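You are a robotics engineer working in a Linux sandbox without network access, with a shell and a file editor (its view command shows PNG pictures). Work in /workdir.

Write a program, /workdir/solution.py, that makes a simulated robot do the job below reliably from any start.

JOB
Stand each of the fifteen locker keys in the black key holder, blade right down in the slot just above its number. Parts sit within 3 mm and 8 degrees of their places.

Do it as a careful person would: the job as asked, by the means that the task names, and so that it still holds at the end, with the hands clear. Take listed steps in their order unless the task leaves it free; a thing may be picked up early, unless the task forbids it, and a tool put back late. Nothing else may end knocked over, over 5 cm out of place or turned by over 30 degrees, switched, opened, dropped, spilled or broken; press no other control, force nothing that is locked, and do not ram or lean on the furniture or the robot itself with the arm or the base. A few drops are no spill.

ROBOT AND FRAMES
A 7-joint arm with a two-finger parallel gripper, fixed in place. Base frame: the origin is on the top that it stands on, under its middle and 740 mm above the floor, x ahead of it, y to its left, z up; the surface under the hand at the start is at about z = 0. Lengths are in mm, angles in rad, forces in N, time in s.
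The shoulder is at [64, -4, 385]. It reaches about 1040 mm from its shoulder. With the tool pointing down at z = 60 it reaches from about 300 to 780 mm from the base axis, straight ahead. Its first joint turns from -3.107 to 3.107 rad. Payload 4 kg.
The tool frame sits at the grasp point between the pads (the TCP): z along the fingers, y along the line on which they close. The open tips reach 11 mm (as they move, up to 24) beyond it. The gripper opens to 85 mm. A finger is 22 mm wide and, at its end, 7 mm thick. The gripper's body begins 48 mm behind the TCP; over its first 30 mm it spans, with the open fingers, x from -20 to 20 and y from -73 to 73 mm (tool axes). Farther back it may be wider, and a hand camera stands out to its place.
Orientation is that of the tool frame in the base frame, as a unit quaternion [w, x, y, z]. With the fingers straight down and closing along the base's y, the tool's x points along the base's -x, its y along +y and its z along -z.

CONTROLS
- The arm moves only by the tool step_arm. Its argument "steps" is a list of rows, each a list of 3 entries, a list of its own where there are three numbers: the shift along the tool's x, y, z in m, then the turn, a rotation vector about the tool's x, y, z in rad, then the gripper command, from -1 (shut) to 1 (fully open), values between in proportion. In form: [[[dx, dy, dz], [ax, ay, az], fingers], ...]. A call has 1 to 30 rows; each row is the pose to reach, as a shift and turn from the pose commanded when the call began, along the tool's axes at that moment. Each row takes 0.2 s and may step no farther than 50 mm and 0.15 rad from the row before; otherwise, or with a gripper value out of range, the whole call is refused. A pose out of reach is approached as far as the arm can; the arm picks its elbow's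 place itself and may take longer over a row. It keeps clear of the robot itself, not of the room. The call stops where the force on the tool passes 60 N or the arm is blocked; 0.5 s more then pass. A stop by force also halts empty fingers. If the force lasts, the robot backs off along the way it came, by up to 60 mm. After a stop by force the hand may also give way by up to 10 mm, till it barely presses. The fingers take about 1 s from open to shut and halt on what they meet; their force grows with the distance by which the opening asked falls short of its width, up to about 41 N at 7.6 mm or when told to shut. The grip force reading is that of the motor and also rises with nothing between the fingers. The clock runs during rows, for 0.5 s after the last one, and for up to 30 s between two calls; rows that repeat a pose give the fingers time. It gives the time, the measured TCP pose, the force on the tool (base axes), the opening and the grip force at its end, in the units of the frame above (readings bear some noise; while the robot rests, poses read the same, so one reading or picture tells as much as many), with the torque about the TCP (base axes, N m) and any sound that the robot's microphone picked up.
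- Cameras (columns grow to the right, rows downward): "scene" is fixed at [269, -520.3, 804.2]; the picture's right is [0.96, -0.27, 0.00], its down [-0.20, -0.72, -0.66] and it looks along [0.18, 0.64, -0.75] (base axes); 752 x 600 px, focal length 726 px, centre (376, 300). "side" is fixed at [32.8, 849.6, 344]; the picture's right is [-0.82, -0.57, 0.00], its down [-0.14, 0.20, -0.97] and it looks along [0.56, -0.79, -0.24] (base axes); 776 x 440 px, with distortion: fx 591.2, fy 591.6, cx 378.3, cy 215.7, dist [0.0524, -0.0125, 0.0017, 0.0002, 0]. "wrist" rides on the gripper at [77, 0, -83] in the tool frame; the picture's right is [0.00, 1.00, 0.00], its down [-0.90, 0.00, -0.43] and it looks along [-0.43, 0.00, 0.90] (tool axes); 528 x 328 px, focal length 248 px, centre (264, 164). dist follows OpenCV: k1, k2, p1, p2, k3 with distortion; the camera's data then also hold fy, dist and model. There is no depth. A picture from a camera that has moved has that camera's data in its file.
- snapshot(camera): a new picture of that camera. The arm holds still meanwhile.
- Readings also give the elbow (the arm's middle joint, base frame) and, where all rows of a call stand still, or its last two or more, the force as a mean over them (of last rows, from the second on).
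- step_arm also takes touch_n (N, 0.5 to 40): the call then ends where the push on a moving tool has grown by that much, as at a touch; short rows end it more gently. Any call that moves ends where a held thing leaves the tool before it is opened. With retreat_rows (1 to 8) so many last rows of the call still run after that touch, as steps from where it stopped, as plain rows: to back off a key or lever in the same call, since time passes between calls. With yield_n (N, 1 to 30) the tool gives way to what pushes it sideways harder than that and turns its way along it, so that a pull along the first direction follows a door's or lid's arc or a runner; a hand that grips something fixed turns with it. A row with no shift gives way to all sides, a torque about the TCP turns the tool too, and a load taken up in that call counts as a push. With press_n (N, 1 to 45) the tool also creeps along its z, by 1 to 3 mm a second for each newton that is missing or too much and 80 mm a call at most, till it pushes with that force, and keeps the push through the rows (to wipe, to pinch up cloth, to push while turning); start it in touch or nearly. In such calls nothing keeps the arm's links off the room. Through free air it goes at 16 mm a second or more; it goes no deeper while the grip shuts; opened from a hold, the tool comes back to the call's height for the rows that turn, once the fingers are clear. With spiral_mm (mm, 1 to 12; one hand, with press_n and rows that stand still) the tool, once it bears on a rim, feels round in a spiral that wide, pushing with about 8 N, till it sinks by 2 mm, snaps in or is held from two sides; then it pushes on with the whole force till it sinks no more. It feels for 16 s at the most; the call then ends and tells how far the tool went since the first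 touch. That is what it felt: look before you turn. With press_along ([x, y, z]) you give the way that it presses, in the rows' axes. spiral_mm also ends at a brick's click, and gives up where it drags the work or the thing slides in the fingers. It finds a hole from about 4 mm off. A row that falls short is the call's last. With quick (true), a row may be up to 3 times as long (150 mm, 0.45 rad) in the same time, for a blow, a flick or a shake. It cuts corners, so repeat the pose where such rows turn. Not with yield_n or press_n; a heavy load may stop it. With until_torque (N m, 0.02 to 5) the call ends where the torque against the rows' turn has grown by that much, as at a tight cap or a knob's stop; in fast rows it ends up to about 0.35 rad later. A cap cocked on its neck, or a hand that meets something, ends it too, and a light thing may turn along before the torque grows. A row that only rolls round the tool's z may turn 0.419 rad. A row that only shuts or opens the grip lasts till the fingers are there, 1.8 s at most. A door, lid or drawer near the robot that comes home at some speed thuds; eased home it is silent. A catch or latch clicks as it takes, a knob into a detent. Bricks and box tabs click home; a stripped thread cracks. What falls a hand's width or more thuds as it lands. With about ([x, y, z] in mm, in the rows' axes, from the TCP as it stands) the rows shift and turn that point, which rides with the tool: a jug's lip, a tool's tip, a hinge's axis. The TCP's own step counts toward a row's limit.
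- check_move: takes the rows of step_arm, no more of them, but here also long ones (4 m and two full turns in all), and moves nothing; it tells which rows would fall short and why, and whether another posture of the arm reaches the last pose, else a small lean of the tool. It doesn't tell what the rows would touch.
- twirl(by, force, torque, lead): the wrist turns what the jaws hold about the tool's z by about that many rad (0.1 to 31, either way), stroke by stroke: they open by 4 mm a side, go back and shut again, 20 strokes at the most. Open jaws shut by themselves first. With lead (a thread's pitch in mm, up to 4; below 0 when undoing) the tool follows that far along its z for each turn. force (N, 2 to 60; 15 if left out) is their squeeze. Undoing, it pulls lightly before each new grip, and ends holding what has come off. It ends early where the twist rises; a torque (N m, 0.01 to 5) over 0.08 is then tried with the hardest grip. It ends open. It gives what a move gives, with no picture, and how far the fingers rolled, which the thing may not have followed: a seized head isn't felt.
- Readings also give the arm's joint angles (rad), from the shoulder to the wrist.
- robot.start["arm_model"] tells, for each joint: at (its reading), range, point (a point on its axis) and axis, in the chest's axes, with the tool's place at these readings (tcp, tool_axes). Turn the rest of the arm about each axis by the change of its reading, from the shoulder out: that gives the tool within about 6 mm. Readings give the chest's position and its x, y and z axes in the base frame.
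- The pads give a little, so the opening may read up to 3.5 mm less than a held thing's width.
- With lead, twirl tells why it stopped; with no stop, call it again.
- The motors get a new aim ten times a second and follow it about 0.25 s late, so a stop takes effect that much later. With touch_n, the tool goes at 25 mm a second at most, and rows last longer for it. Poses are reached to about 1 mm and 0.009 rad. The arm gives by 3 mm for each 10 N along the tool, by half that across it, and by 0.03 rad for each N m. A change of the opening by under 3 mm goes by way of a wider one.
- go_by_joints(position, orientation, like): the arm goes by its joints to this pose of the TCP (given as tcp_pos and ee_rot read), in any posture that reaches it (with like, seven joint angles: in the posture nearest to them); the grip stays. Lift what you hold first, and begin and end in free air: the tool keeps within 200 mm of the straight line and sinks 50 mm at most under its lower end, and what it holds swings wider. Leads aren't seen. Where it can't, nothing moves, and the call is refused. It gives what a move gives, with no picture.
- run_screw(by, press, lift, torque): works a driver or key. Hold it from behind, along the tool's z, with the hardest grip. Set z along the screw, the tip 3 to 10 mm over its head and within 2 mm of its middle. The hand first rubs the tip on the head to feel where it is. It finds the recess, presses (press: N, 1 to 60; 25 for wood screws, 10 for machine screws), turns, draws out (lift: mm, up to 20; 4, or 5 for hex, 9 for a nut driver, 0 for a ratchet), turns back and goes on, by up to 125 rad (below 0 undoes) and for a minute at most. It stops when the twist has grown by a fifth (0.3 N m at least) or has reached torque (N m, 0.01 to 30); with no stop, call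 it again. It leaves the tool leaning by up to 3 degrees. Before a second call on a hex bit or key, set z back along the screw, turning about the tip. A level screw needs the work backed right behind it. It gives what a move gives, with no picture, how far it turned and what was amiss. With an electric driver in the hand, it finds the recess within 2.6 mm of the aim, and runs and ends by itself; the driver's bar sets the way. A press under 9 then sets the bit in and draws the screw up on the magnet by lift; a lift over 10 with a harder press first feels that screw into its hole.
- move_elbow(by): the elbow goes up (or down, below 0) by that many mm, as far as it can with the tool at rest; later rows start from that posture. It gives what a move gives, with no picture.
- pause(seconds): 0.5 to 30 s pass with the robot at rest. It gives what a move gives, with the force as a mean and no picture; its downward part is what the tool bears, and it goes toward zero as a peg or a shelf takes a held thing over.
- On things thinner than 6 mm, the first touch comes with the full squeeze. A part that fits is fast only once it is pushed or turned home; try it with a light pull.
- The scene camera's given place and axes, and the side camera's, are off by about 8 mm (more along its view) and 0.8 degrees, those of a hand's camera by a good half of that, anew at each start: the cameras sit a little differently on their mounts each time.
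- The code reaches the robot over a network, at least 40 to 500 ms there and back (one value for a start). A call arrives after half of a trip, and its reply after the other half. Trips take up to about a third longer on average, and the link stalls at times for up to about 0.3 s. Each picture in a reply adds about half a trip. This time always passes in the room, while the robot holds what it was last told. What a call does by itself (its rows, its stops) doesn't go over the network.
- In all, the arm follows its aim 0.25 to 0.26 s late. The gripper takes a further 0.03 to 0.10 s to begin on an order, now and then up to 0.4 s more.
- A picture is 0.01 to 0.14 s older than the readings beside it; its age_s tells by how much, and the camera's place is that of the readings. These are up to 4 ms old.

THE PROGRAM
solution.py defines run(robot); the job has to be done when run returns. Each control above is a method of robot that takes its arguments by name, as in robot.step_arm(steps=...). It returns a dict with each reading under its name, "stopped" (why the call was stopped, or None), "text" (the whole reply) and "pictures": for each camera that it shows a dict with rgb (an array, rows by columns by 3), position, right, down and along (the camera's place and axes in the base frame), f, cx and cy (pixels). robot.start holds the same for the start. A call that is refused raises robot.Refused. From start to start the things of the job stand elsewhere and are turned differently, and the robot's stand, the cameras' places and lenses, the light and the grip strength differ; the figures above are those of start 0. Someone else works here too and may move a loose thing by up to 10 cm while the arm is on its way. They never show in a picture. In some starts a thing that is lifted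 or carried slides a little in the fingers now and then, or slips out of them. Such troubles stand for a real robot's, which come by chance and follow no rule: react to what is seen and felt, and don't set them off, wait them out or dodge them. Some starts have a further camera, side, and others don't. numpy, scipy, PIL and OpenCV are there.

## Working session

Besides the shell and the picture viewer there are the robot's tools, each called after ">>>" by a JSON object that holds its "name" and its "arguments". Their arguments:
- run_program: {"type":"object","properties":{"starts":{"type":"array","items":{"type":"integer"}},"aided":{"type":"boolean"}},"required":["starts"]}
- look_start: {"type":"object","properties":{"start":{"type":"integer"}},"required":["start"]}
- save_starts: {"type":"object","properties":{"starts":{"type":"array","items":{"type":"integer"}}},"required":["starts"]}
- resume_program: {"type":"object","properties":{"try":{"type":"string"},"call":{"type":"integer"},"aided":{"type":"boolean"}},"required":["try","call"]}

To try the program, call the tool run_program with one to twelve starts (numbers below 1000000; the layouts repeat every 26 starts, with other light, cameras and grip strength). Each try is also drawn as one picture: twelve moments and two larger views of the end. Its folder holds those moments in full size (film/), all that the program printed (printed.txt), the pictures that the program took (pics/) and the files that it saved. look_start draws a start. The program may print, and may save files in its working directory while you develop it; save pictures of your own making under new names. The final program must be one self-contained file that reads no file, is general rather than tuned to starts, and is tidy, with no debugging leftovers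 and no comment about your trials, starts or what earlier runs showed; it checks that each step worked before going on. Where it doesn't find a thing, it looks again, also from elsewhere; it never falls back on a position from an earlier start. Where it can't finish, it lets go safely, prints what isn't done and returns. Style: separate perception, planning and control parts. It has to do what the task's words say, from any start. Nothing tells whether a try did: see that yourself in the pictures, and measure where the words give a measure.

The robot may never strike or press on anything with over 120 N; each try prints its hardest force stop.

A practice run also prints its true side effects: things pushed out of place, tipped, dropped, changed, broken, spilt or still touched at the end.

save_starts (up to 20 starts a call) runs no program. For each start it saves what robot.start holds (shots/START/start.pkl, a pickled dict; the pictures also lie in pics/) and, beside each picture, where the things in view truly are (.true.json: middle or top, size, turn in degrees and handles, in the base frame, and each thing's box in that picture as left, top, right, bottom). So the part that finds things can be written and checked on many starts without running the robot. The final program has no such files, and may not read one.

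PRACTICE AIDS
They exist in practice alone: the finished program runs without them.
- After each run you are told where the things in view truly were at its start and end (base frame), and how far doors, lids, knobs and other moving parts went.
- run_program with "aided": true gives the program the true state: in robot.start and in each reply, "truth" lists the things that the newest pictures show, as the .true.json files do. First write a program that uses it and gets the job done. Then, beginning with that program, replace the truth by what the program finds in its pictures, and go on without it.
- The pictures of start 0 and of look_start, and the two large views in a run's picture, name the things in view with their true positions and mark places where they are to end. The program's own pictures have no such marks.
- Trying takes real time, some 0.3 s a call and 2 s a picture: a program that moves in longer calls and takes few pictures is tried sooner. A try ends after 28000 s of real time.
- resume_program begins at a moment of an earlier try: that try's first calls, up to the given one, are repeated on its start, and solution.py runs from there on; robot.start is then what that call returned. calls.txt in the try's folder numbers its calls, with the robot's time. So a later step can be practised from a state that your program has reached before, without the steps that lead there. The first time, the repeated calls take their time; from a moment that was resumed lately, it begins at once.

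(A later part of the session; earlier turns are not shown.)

View /workdir/runs/022_start64/film.png

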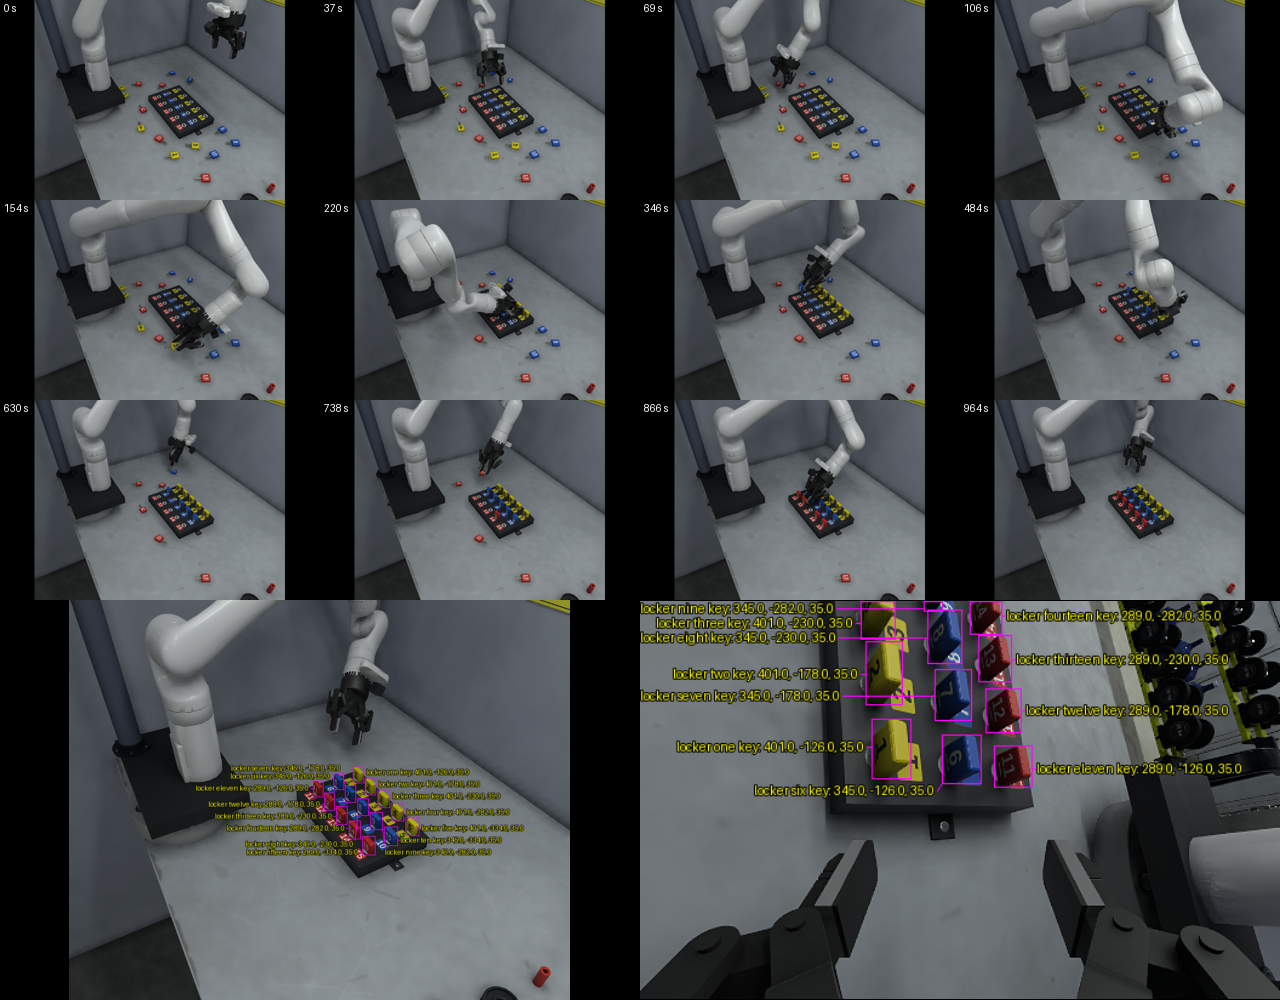

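```bash
cd /workdir; sed -n 1,520p solution.py
```

```text
"""Stands fifteen numbered locker keys in their slots of the key holder.

A lying key is pinched across its head with the hand leaning over it, so that a quarter turn about
the line of the jaws stands it blade down. A key that cannot be taken that way is first laid on a
free patch of the bench. Lengths are in mm; poses are 4 x 4 matrices in the base frame.
"""
from contextlib import suppress
from dataclasses import dataclass, field
from functools import cached_property
from itertools import product

import cv2
import numpy as np
from numpy.linalg import inv, norm
from scipy.ndimage import map_coordinates
from scipy.optimize import least_squares
from scipy.spatial.transform import Rotation

# ======================================================================================
# Shapes
# ======================================================================================

NUMBERS = range(1, 16)
COLOURS = range(3)  # yellow, blue and red: one for each row of five

# Key frame: from the middle of the head, x and y to the right and top of its number, z out of it.
HEAD = np.array([14.0, 15.0, 6.0])  # half sizes
HEAD_ROUNDING = 3.0
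BLADE = np.array([4.0, 12.0, 1.3])  # half sizes
BLADE_MIDDLE = -HEAD[1] - BLADE[1]
BLADE_LENGTH = 2 * BLADE[1]

# Holder frame: from the mouth of the middle slot, x and y to the right and top of its numbers.
SLOT_PITCH = (52.0, 56.0)
HOLDER_HEIGHT = 32.0
HOLDER_BODY = ((-135, -97, -HOLDER_HEIGHT), (135, 80, 0))
HOLDER_LUGS = ((-158, -28, -HOLDER_HEIGHT), (158, 8, 7 - HOLDER_HEIGHT))
LABEL = np.array([14.5, 10.0, 0.0])  # half sizes
LABEL_OFFSET = np.array([0.0, -21.6, 0.0])

# The robot's stand in the base frame: foot, plate, the arm's column and the mast.
STAND = (((-112, -112, 0), (112, 112, 50)), ((-116, -137, 48), (116, 218, 85)),
         ((8, -52, 80), (112, 52, 440)), ((-98, 128, 80), (-22, 204, 1400)))
# The holder is screwed to the bench, so the room is known from it: two walls and the sign boards.
# The walls are padded but for their feet, where the finger tips may have to fetch a key.
WALLS = (((-2000, 398, -99), (2000, 900, 15)), ((-2000, 385, 15), (2000, 900, 2000)),
         ((-1000, -2000, -99), (-517, 900, 15)), ((-1000, -2000, 15), (-508, 900, 2000)),
         ((430, 165, -99), (2000, 400, 260)))
NEXT_WORKPLACE = (((405, -175, -99), (520, 165, 12)), ((515, -175, -99), (2000, 165, 50)))
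WORKPLACE = ((-400, -280), (330, 260))  # where a key may be laid, well inside the edge of the bench
SWEEP = ((0, -10), (0, -250), (280, -200), (280, 100), (0, 220), (-280, 150), (-280, -150))  # views that cover it

CORNERS = np.array(list(product((-1.0, 1.0), repeat=3)))


def shift(x=0.0, y=0.0, z=0.0):
    pose = np.eye(4)
    pose[:3, 3] = x, y, z
    return pose


def make_pose(position, rotation):
    pose = shift(*position)
    pose[:3, :3] = rotation
    return pose


def turn(axis, degrees):
    return make_pose((0, 0, 0), Rotation.from_euler(axis, degrees, degrees=True).as_matrix())


def nudge(values):
    """Pose from a shift and a rotation vector in degrees."""
    return make_pose(values[:3], cv2.Rodrigues(np.radians(values[3:6]))[0])


def carry(pose, points):
    """Points of a frame, or of each of a stack of frames, in the frame above."""
    moved = np.asarray(points) @ np.swapaxes(pose[..., :3, :3], -1, -2)
    return moved + (pose[:3, 3] if pose.ndim == 2 else pose[..., None, :3, 3])


def offset(one, other):
    """The values of the nudge that leads from one pose to another."""
    step = inv(one) @ other
    return np.concatenate([step[:3, 3], Rotation.from_matrix(step[:3, :3]).as_rotvec(degrees=True)])


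def gap(one, other):
    """Distance and angle in degrees between two poses."""
    return tuple(norm(offset(one, other).reshape(2, 3), axis=1))


def unit(vectors):
    return vectors / np.maximum(norm(vectors, axis=-1, keepdims=True), 1e-9)


def apart(place, others):
    """Whether a place is more than a key's head away from some others, seen from above."""
    return all(norm(place[:2] - other[:2]) > 32 for other in others)


def box(frame, low, high):
    """A box as its middle's pose and its half sizes."""
    low, high = np.array(low, float), np.array(high, float)
    return frame @ shift(*(low + high) / 2), np.abs(high - low) / 2


def box_corners(pose, half):
    return carry(pose, CORNERS * half)


def box_distance(points, pose, half):
    outside = np.abs((points - pose[:3, 3]) @ pose[:3, :3]) - half
    return norm(np.maximum(outside, 0), axis=-1) + np.minimum(outside.max(-1), 0)


def room_at(points, boxes):
    return np.min([box_distance(points, *part) for part in boxes], 0)


def plane_grid(half_x, half_y, step):
    """Points of the plane z = 0, in the order of a picture's pixels."""
    columns, rows = round(half_x / step), round(half_y / step)
    x, y = np.meshgrid(np.arange(-columns, columns + 1), np.arange(rows, -rows - 1, -1))
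    return np.stack([x, y, 0 * x], -1) * step


def colour_of(number):
    return (number - 1) // 5


def numbers_of(colour):
    return [number for number in NUMBERS if colour_of(number) == colour]


def slot_of(number):
    """The mouth of a number's slot in the holder frame."""
    row, column = divmod(number - 1, 5)
    return np.array([(column - 2) * SLOT_PITCH[0], (1 - row) * SLOT_PITCH[1], 0.0])


def seat_of(holder, number, backward=False):
    """The pose of a key that stands right down in its slot."""
    upright = turn("z", 180 * backward) @ turn("x", 90)
    return holder @ shift(*slot_of(number)) @ shift(z=HEAD[1]) @ upright


def key_boxes(pose):
    return [(pose, HEAD), (pose @ shift(y=BLADE_MIDDLE), BLADE)]


def turned_towards(pose, eye):
    """A key's pose with its z on the side of an eye; both faces bear the number."""
    return pose if (eye - pose[:3, 3]) @ pose[:3, 2] > 0 else pose @ turn("y", 180)


def tip_reach(opening):
    """How far the finger tips, which swing on links, lie beyond the TCP."""
    return np.sqrt(57.0 ** 2 - (opening / 2 - 6) ** 2) - 32.8


def finger_boxes(opening):
    """Pad, its backing and the knuckle of both fingers, in the tool frame."""
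    inner, tip = opening / 2, tip_reach(opening)
    parts = ((11, 7.5, 38, 0), (9, 13.5, 42, 6), (14, 31, 56, 44))
    return [box(np.eye(4), (-wide, side * inner, tip - root), (wide, side * (inner + thick), tip - end))
            for side in (-1, 1) for wide, thick, root, end in parts]


@dataclass
class Thing:
    """Something coloured on the bench or the holder that has not been read as a key."""
    colour: int
    place: np.ndarray


@dataclass
class World:
    """What is known of the bench: the poses of loose and of standing keys by number, and other things."""
    holder: np.ndarray
    mount: np.ndarray
    loose: dict = field(default_factory=dict)
    standing: dict = field(default_factory=dict)
    things: list = field(default_factory=list)

    @property
    def bench(self):
        return self.holder[2, 3] - HOLDER_HEIGHT

    def explains(self, thing, tolerance):
        return any(colour_of(number) == thing.colour and norm(pose[:2, 3] - thing.place[:2]) < tolerance
                   for number, pose in self.loose.items())

    def next_door(self, place):
        return carry(inv(self.holder), place)[0] > NEXT_WORKPLACE[0][0][0] - 10

    def lies_flat(self, pose):
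        return pose[2, 2] > 0.99 and abs(pose[2, 3] - self.bench - HEAD[2]) < 2

    def laid_flat(self, pose):
        return shift(*pose[:2, 3], self.bench + HEAD[2]) @ turn("z", np.degrees(np.arctan2(pose[1, 0], pose[0, 0])))

    def enter(self, number, pose):
        """Notes where a key has turned up, which may be in its own slot."""
        self.things = [thing for thing in self.things
                       if thing.colour != colour_of(number) or apart(thing.place, [pose[:3, 3]])]
        seat = seat_of(self.holder, number)
        if norm(pose[:3, 3] - seat[:3, 3]) < 3 and pose[2, 1] > 0.99:
            self.standing[number] = seat
        else:
            self.loose[number] = self.laid_flat(pose) if self.lies_flat(pose) else pose

    def heads(self):
        return [(pose, HEAD) for pose in self.standing.values()]

    def on_holder(self, colour):
        """The labels and the standing heads of a colour."""
        labels = [(self.holder @ shift(*slot_of(number) + LABEL_OFFSET), LABEL) for number in numbers_of(colour)]
        return labels + [(self.standing[number], HEAD) for number in numbers_of(colour) if number in self.standing]

    def holder_boxes(self):
        return [box(self.holder, *HOLDER_BODY)] + self.heads()

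    def fixtures(self):
        return [box(np.eye(4), *part) for part in STAND] + [box(self.holder, *wall) for wall in WALLS]

    def obstacles(self, without=None):
        boxes = self.fixtures() + self.heads()
        boxes += [box(self.holder @ shift(z=-1.5), *part) for part in (HOLDER_BODY, HOLDER_LUGS)]
        boxes += [part for number, pose in self.loose.items() if number != without for part in key_boxes(pose)]
        boxes += [box(shift(*thing.place), (-15, -15, -7), (15, 15, 33)) for thing in self.things]
        begin = carry(inv(self.holder), self.loose[without][:3, 3])[0] + 55 if without in self.loose else 0
        return boxes + [box(self.holder, (max(low[0], begin), *low[1:]), (max(high[0], begin), *high[1:]))
                        for low, high in NEXT_WORKPLACE]

# ======================================================================================
# Perception
# ======================================================================================

SHADED_RIM = 0.4  # pixels by which the colour of a shaded edge falls short of the true outline
PRINT_STEP = 0.5
PRINT_GRID = plane_grid(11, 11, PRINT_STEP)
PRINT_RAMPS = unit(PRINT_GRID.reshape(-1, 3).T[:2])


@dataclass
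class Blob:
    colour: int
    outline: np.ndarray
    middle: np.ndarray
    area: float


class View:
    """A picture with its camera. A wrist picture also knows the pose and opening of the hand."""

    def __init__(self, picture, tool=None, mount=None, opening=None):
        self.picture, self.tool, self.opening = picture, tool, opening
        self.pose = self.given_pose(picture) if tool is None else tool @ mount
        self.focal = np.array([picture["f"], picture.get("fy", picture["f"])], float)
        self.centre = np.array([picture["cx"], picture["cy"]], float) - 0.5
        self.bulge = picture["dist"][0] if "dist" in picture else 0.0
        self.shape = picture["rgb"].shape[:2]

    @staticmethod
    def given_pose(picture):
        axes = np.stack([picture[name] for name in ("right", "down", "along")], 1)
        return make_pose(picture["position"], Rotation.from_matrix(axes).as_matrix())

    @property
    def eye(self):
        return self.pose[:3, 3]

    def project(self, points):
        local = (np.asarray(points) - self.eye) @ self.pose[:3, :3]
        flat = local[..., :2] / np.maximum(local[..., 2:], 1.0)
        spread = np.minimum((flat ** 2).sum(-1, keepdims=True), 1.0)
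        return flat * (1 + self.bulge * spread) * self.focal + self.centre

    def rays(self, pixels):
        flat = (np.asarray(pixels) - self.centre) / self.focal
        flat = flat / (1 + self.bulge * (flat ** 2).sum(-1, keepdims=True))
        return unit(flat @ self.pose[:3, :2].T + self.pose[:3, 2])

    def on_level(self, pixels, height):
        """Where the rays through some pixels come down to a height."""
        rays = self.rays(pixels)
        return self.eye + rays * (height - self.eye[2]) / np.minimum(rays[..., 2:], -1e-3)

    def pixel_size(self, point):
        return (point - self.eye) @ self.pose[:3, 2] / self.focal[0]

    def sample(self, image, points):
        pixels = self.project(points)
        return map_coordinates(image, [pixels[..., 1], pixels[..., 0]], order=1, output=np.float32)

    def cover(self, boxes, grow=0.0):
        """Mask of the pixels that some boxes cover."""
        mask = np.zeros(self.shape, np.uint8)
        for pose, half in boxes:
            pixels = self.project(box_corners(pose, half + grow)).clip(-3e4, 3e4)
            cv2.fillConvexPoly(mask, cv2.convexHull(np.round(pixels).astype(np.int32)), 1)
        return mask > 0

    @cached_property
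    def unhidden(self):
        """1 where the fingers leave the view free."""
        fingers = [] if self.tool is None else finger_boxes(self.opening)
        return 1 - self.cover([(self.tool @ pose, half) for pose, half in fingers], 1.5).astype(np.float32)

    def shows(self, points, boxes=()):
        """Whether some points are in the picture and hidden neither by the fingers nor by nearby boxes."""
        rays = points + unit(self.eye - points) * np.arange(4, 90, 4)[:, None, None, None]
        return self.sample(self.unhidden, points).min() > 0.99 and (not boxes or room_at(rays, boxes).min() > -1.5)

    def facing(self, pose):
        """The cosine of the angle at which a key's face is seen."""
        return abs(unit(self.eye - pose[:3, 3]) @ pose[:3, 2])

    def shows_print(self, pose, boxes=()):
        face = turned_towards(pose, self.eye) @ shift(z=HEAD[2])
        return self.facing(pose) > 0.3 and self.shows(carry(face, plane_grid(7, 7, 7)), boxes)

    @cached_property
    def rgb(self):
        """The picture with its colour cast taken out."""
        rgb = np.asarray(self.picture["rgb"], np.float32)
        pixels = rgb[::4, ::4].reshape(-1, 3)
        greys = pixels[(np.ptp(pixels, axis=1) < 0.3 * pixels.max(1)) & (pixels.min(1) > 25)]
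        if len(greys) < 100:
            return rgb
        return rgb / np.median(greys / greys.mean(1, keepdims=True), axis=0)

    @cached_property
    def tints(self):
        """How strongly yellow, blue and red each pixel is."""
        red, green, blue = np.moveaxis(self.rgb, -1, 0)
        return np.stack([np.minimum(red, green) - blue, blue - (2 * red + green) / 3, red - np.maximum(green, blue)])

    @cached_property
    def colours(self):
        """Masks of the yellow, blue and red pixels."""
        tints = np.stack([cv2.GaussianBlur(tint, (0, 0), 0.7) for tint in self.tints])
        strong = tints.max(0) > 5 + 0.27 * cv2.GaussianBlur(self.rgb.max(2), (0, 0), 0.7)
        return [strong & (tints.argmax(0) == colour) for colour in COLOURS]

    @cached_property
    def inks(self):
        """For each colour of ground, an image in which the print on it is bright, and keys of other colours are not."""
        red, green, blue = np.moveaxis(self.rgb, -1, 0)
        black, white = self.rgb.max(2) / 1.2, self.rgb.min(2) * 1.2
        warm, cool = (red + green) / 2, (green + blue) / 2
        return [-np.maximum(warm, black), np.minimum(warm, white), np.minimum(cool, white)]

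    def blobs(self, ignored=((), (), ())):
        """The coloured patches, leaving out some boxes for each colour."""
        found = []
        for colour, mask in enumerate(self.colours):
            mask = (mask & ~self.cover(ignored[colour], 2)).astype(np.uint8)
            mask = cv2.morphologyEx(mask, cv2.MORPH_CLOSE, np.ones((3, 3), np.uint8))
            for contour in cv2.findContours(mask, cv2.RETR_EXTERNAL, cv2.CHAIN_APPROX_SIMPLE)[0]:
                hull = cv2.convexHull(contour)
                moments = cv2.moments(hull)
                if moments["m00"] >= 20:
                    middle = np.array([moments["m10"], moments["m01"]]) / moments["m00"]
                    found.append(Blob(colour, hull[:, 0].astype(float), middle, moments["m00"]))
        return found


def find_holder(view):
    """The holder's rough pose from its three rows of coloured labels, or None."""
    blobs = view.blobs()
    if len(blobs) < 9:
        return None
    seen = np.array([complex(*view.on_level(blob.middle, HOLDER_HEIGHT)[:2]) for blob in blobs])
    labels = np.array([complex(*(slot_of(number) + LABEL_OFFSET)[:2]) for number in NUMBERS])
    unlike = np.array([[1e3 * (blob.colour != colour_of(number)) for blob in blobs] for number in NUMBERS])
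    best, most = None, 8
    for first, second in product(range(len(blobs)), repeat=2):
        step = seen[second] - seen[first]
        if blobs[first].colour != blobs[second].colour or abs(abs(step) - SLOT_PITCH[0]) > 9:
            continue
        for column in range(4):
            heading = step / abs(step)
            origin = seen[first] - heading * labels[5 * blobs[first].colour + column]
            for tolerance in (14, 11, 9):
                misses = np.abs((origin + heading * labels)[:, None] - seen) + unlike
                hits = np.flatnonzero(misses.min(1) < tolerance)
                if len(hits) < 4:
                    break
                model, found = labels[hits], seen[misses.argmin(1)[hits]]
                heading = np.exp(1j * np.angle(np.vdot(model - model.mean(), found - found.mean())))
                origin = found.mean() - heading * model.mean()
            if len(hits) > most and {0, 4} <= set(hits % 5):
                most = len(hits)
                best = shift(origin.real, origin.imag, HOLDER_HEIGHT) @ turn("z", np.angle(heading, deg=True))
    return best


def find_slots(view, holder):
    """Pixels of the slot mouths that show near where the holder's pose puts them, by number."""
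    step = 0.25
    x, y, _ = np.moveaxis(plane_grid(11.5, 11.5, step), -1, 0)
    ring = (np.hypot(x, y) < 10) & ((np.abs(x) > 5.8) | (np.abs(y) > 2.7))
    ring = cv2.GaussianBlur(ring.astype(np.float32), (0, 0), 2.5)
    grey, window, found = view.rgb.min(2), plane_grid(24, 24, step), {}
    for number in NUMBERS:
        mouth = holder @ shift(*slot_of(number))
        scores = cv2.matchTemplate(view.sample(grey, carry(mouth, window)), ring, cv2.TM_CCOEFF_NORMED)
        _, peak, _, (column, row) = cv2.minMaxLoc(scores[1:-1, 1:-1])
        around = scores[row:row + 3, column:column + 3]
        if peak < 0.88 or around.max() > peak:
            continue
        fine = [(low - high) / (2 * (low + high - 2 * top) - 1e-9) for low, top, high in (around[1], around[:, 1])]
        right, down = (np.add((column + 1, row + 1), fine) - len(scores) // 2) * step
        mouth = mouth @ shift(right, -down)
        if view.shows(carry(mouth, plane_grid(10, 10, 5))):
            found[number] = view.project(mouth[:3, 3])
    return found


def calibrate(views, holder, mount):
    """Fits the holder's pose and the wrist camera's mount to the slots in several wrist views.

    Returns both and the number of views that agree with them; the views get their fitted poses.
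    """
    sightings = [(view, slots) for view in views if len(slots := find_slots(view, holder)) >= 4]

    def unpack(values):
        return holder @ nudge([*values[:3], 0, 0, values[3]]), mount @ nudge(values[4:])

    def misses(values):
        fitted_holder, fitted_mount = unpack(values)
        for view in views:
            view.pose = view.tool @ fitted_mount
        return [(view.project(carry(fitted_holder, [slot_of(number) for number in slots]))
                 - list(slots.values())).ravel() for view, slots in sightings]

    trust = np.array([0.001, 0.001, 0.1, 0.001, 0.1, 0.1, 0.1, 0.6, 0.6, 0.6])
    fit = least_squares(lambda values: np.concatenate([*misses(values), trust * values]), np.zeros(10),
                        loss="soft_l1", f_scale=0.4)
    return *unpack(fit.x), sum(np.median(np.abs(miss)) < 0.6 for miss in misses(fit.x))


def standardised(values):
    values = values - values.mean()
    return values / max(norm(values), 1e-6)


def unshaded(face):
    """The standardised samples of a face, without the shading that runs across it."""
    return standardised(face.ravel() - (PRINT_RAMPS @ face.ravel()) @ PRINT_RAMPS)


def learn_prints(views, holder):
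    """What the face of each key shows: the number of its label on the holder, underlined."""
    x, y, _ = np.moveaxis(PRINT_GRID, -1, 0)
    underline = np.clip((7.05 - np.abs(x)) / PRINT_STEP, 0, 1) * np.clip((1.1 - np.abs(y + 7.7)) / PRINT_STEP, 0, 1)
    underline = cv2.GaussianBlur(underline, (0, 0), 0.9)
    prints = {}
    for number in NUMBERS:
        on_label = (PRINT_GRID - (0, 1.9, 0)) / (0.98 if number < 10 else 0.89)
        inside = (np.abs(on_label[..., :2]) < LABEL[:2] - 1.5).all(-1)
        points = carry(holder, slot_of(number) + LABEL_OFFSET + on_label[inside])
        clear = sorted((view for view in views if view.shows(points)), key=lambda view: norm(view.eye - points[0]))
        if clear:
            ink = np.mean([standardised(view.sample(view.inks[colour_of(number)], points)) for view in clear[:3]], 0)
            ground, full = np.percentile(ink, (25, 97))
            face = underline.copy()
            face[inside] += (ink - ground) / (full - ground)
            prints[number] = face.astype(np.float32)
    return prints


def fit_print(views, prints, number, pose, free):
    """Moves a key's pose along some of its six freedoms till its print matches the views best.

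    Returns the correlation and the pose.
    """
    wanted = unshaded(prints[number])
    face = PRINT_GRID.reshape(-1, 3) + (0, 0, HEAD[2])
    weights = unit(np.array([view.facing(pose) + 0.01 for view in views]))

    def moved(values):
        return pose @ nudge(values @ np.eye(6)[list(free)])

    def misses(values):
        inks = [view.sample(view.inks[colour_of(number)], carry(turned_towards(moved(values), view.eye), face))
                for view in views]
        return np.concatenate([weight * (unshaded(ink) - wanted) for weight, ink in zip(weights, inks)])

    def slopes(values):
        return np.stack([(misses(values + step) - misses(values - step)) / 0.6 for step in 0.3 * np.eye(len(free))], 1)

    fit = least_squares(misses, np.zeros(len(free)), slopes, max_nfev=20, ftol=1e-3)
    return 1 - fit.cost, moved(fit.x)


def match_prints(view, prints, numbers, around, radius):
    """Tries prints, at every turn, in the plane of a key's face at `around` and within a radius of it.

    Returns the correlation and the rough pose of each likely one, by number.
    """
    window = plane_grid(11 + radius, 11 + radius, PRINT_STEP) + (0, 0, HEAD[2])
    ink, best = view.inks[colour_of(numbers[0])], {}
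    for angle in range(0, 360, 10):
        frame = turned_towards(around, view.eye) @ turn("z", angle)
        patch = view.sample(ink, carry(frame, window))
        for number in numbers:
            scores = cv2.matchTemplate(patch, prints[number], cv2.TM_CCOEFF_NORMED)
            _, score, _, at = cv2.minMaxLoc(np.where(scores < 0.999, scores, 0))
            if score > best.get(number, (0.45,))[0]:
                right, down = (np.array(at) - len(scores) // 2) * PRINT_STEP
                best[number] = score, frame @ shift(right, -down)
    return best


def read_flat_keys(view, prints, colour, around):
    """The poses, by number, of the keys that lie flat close to a given pose."""
```

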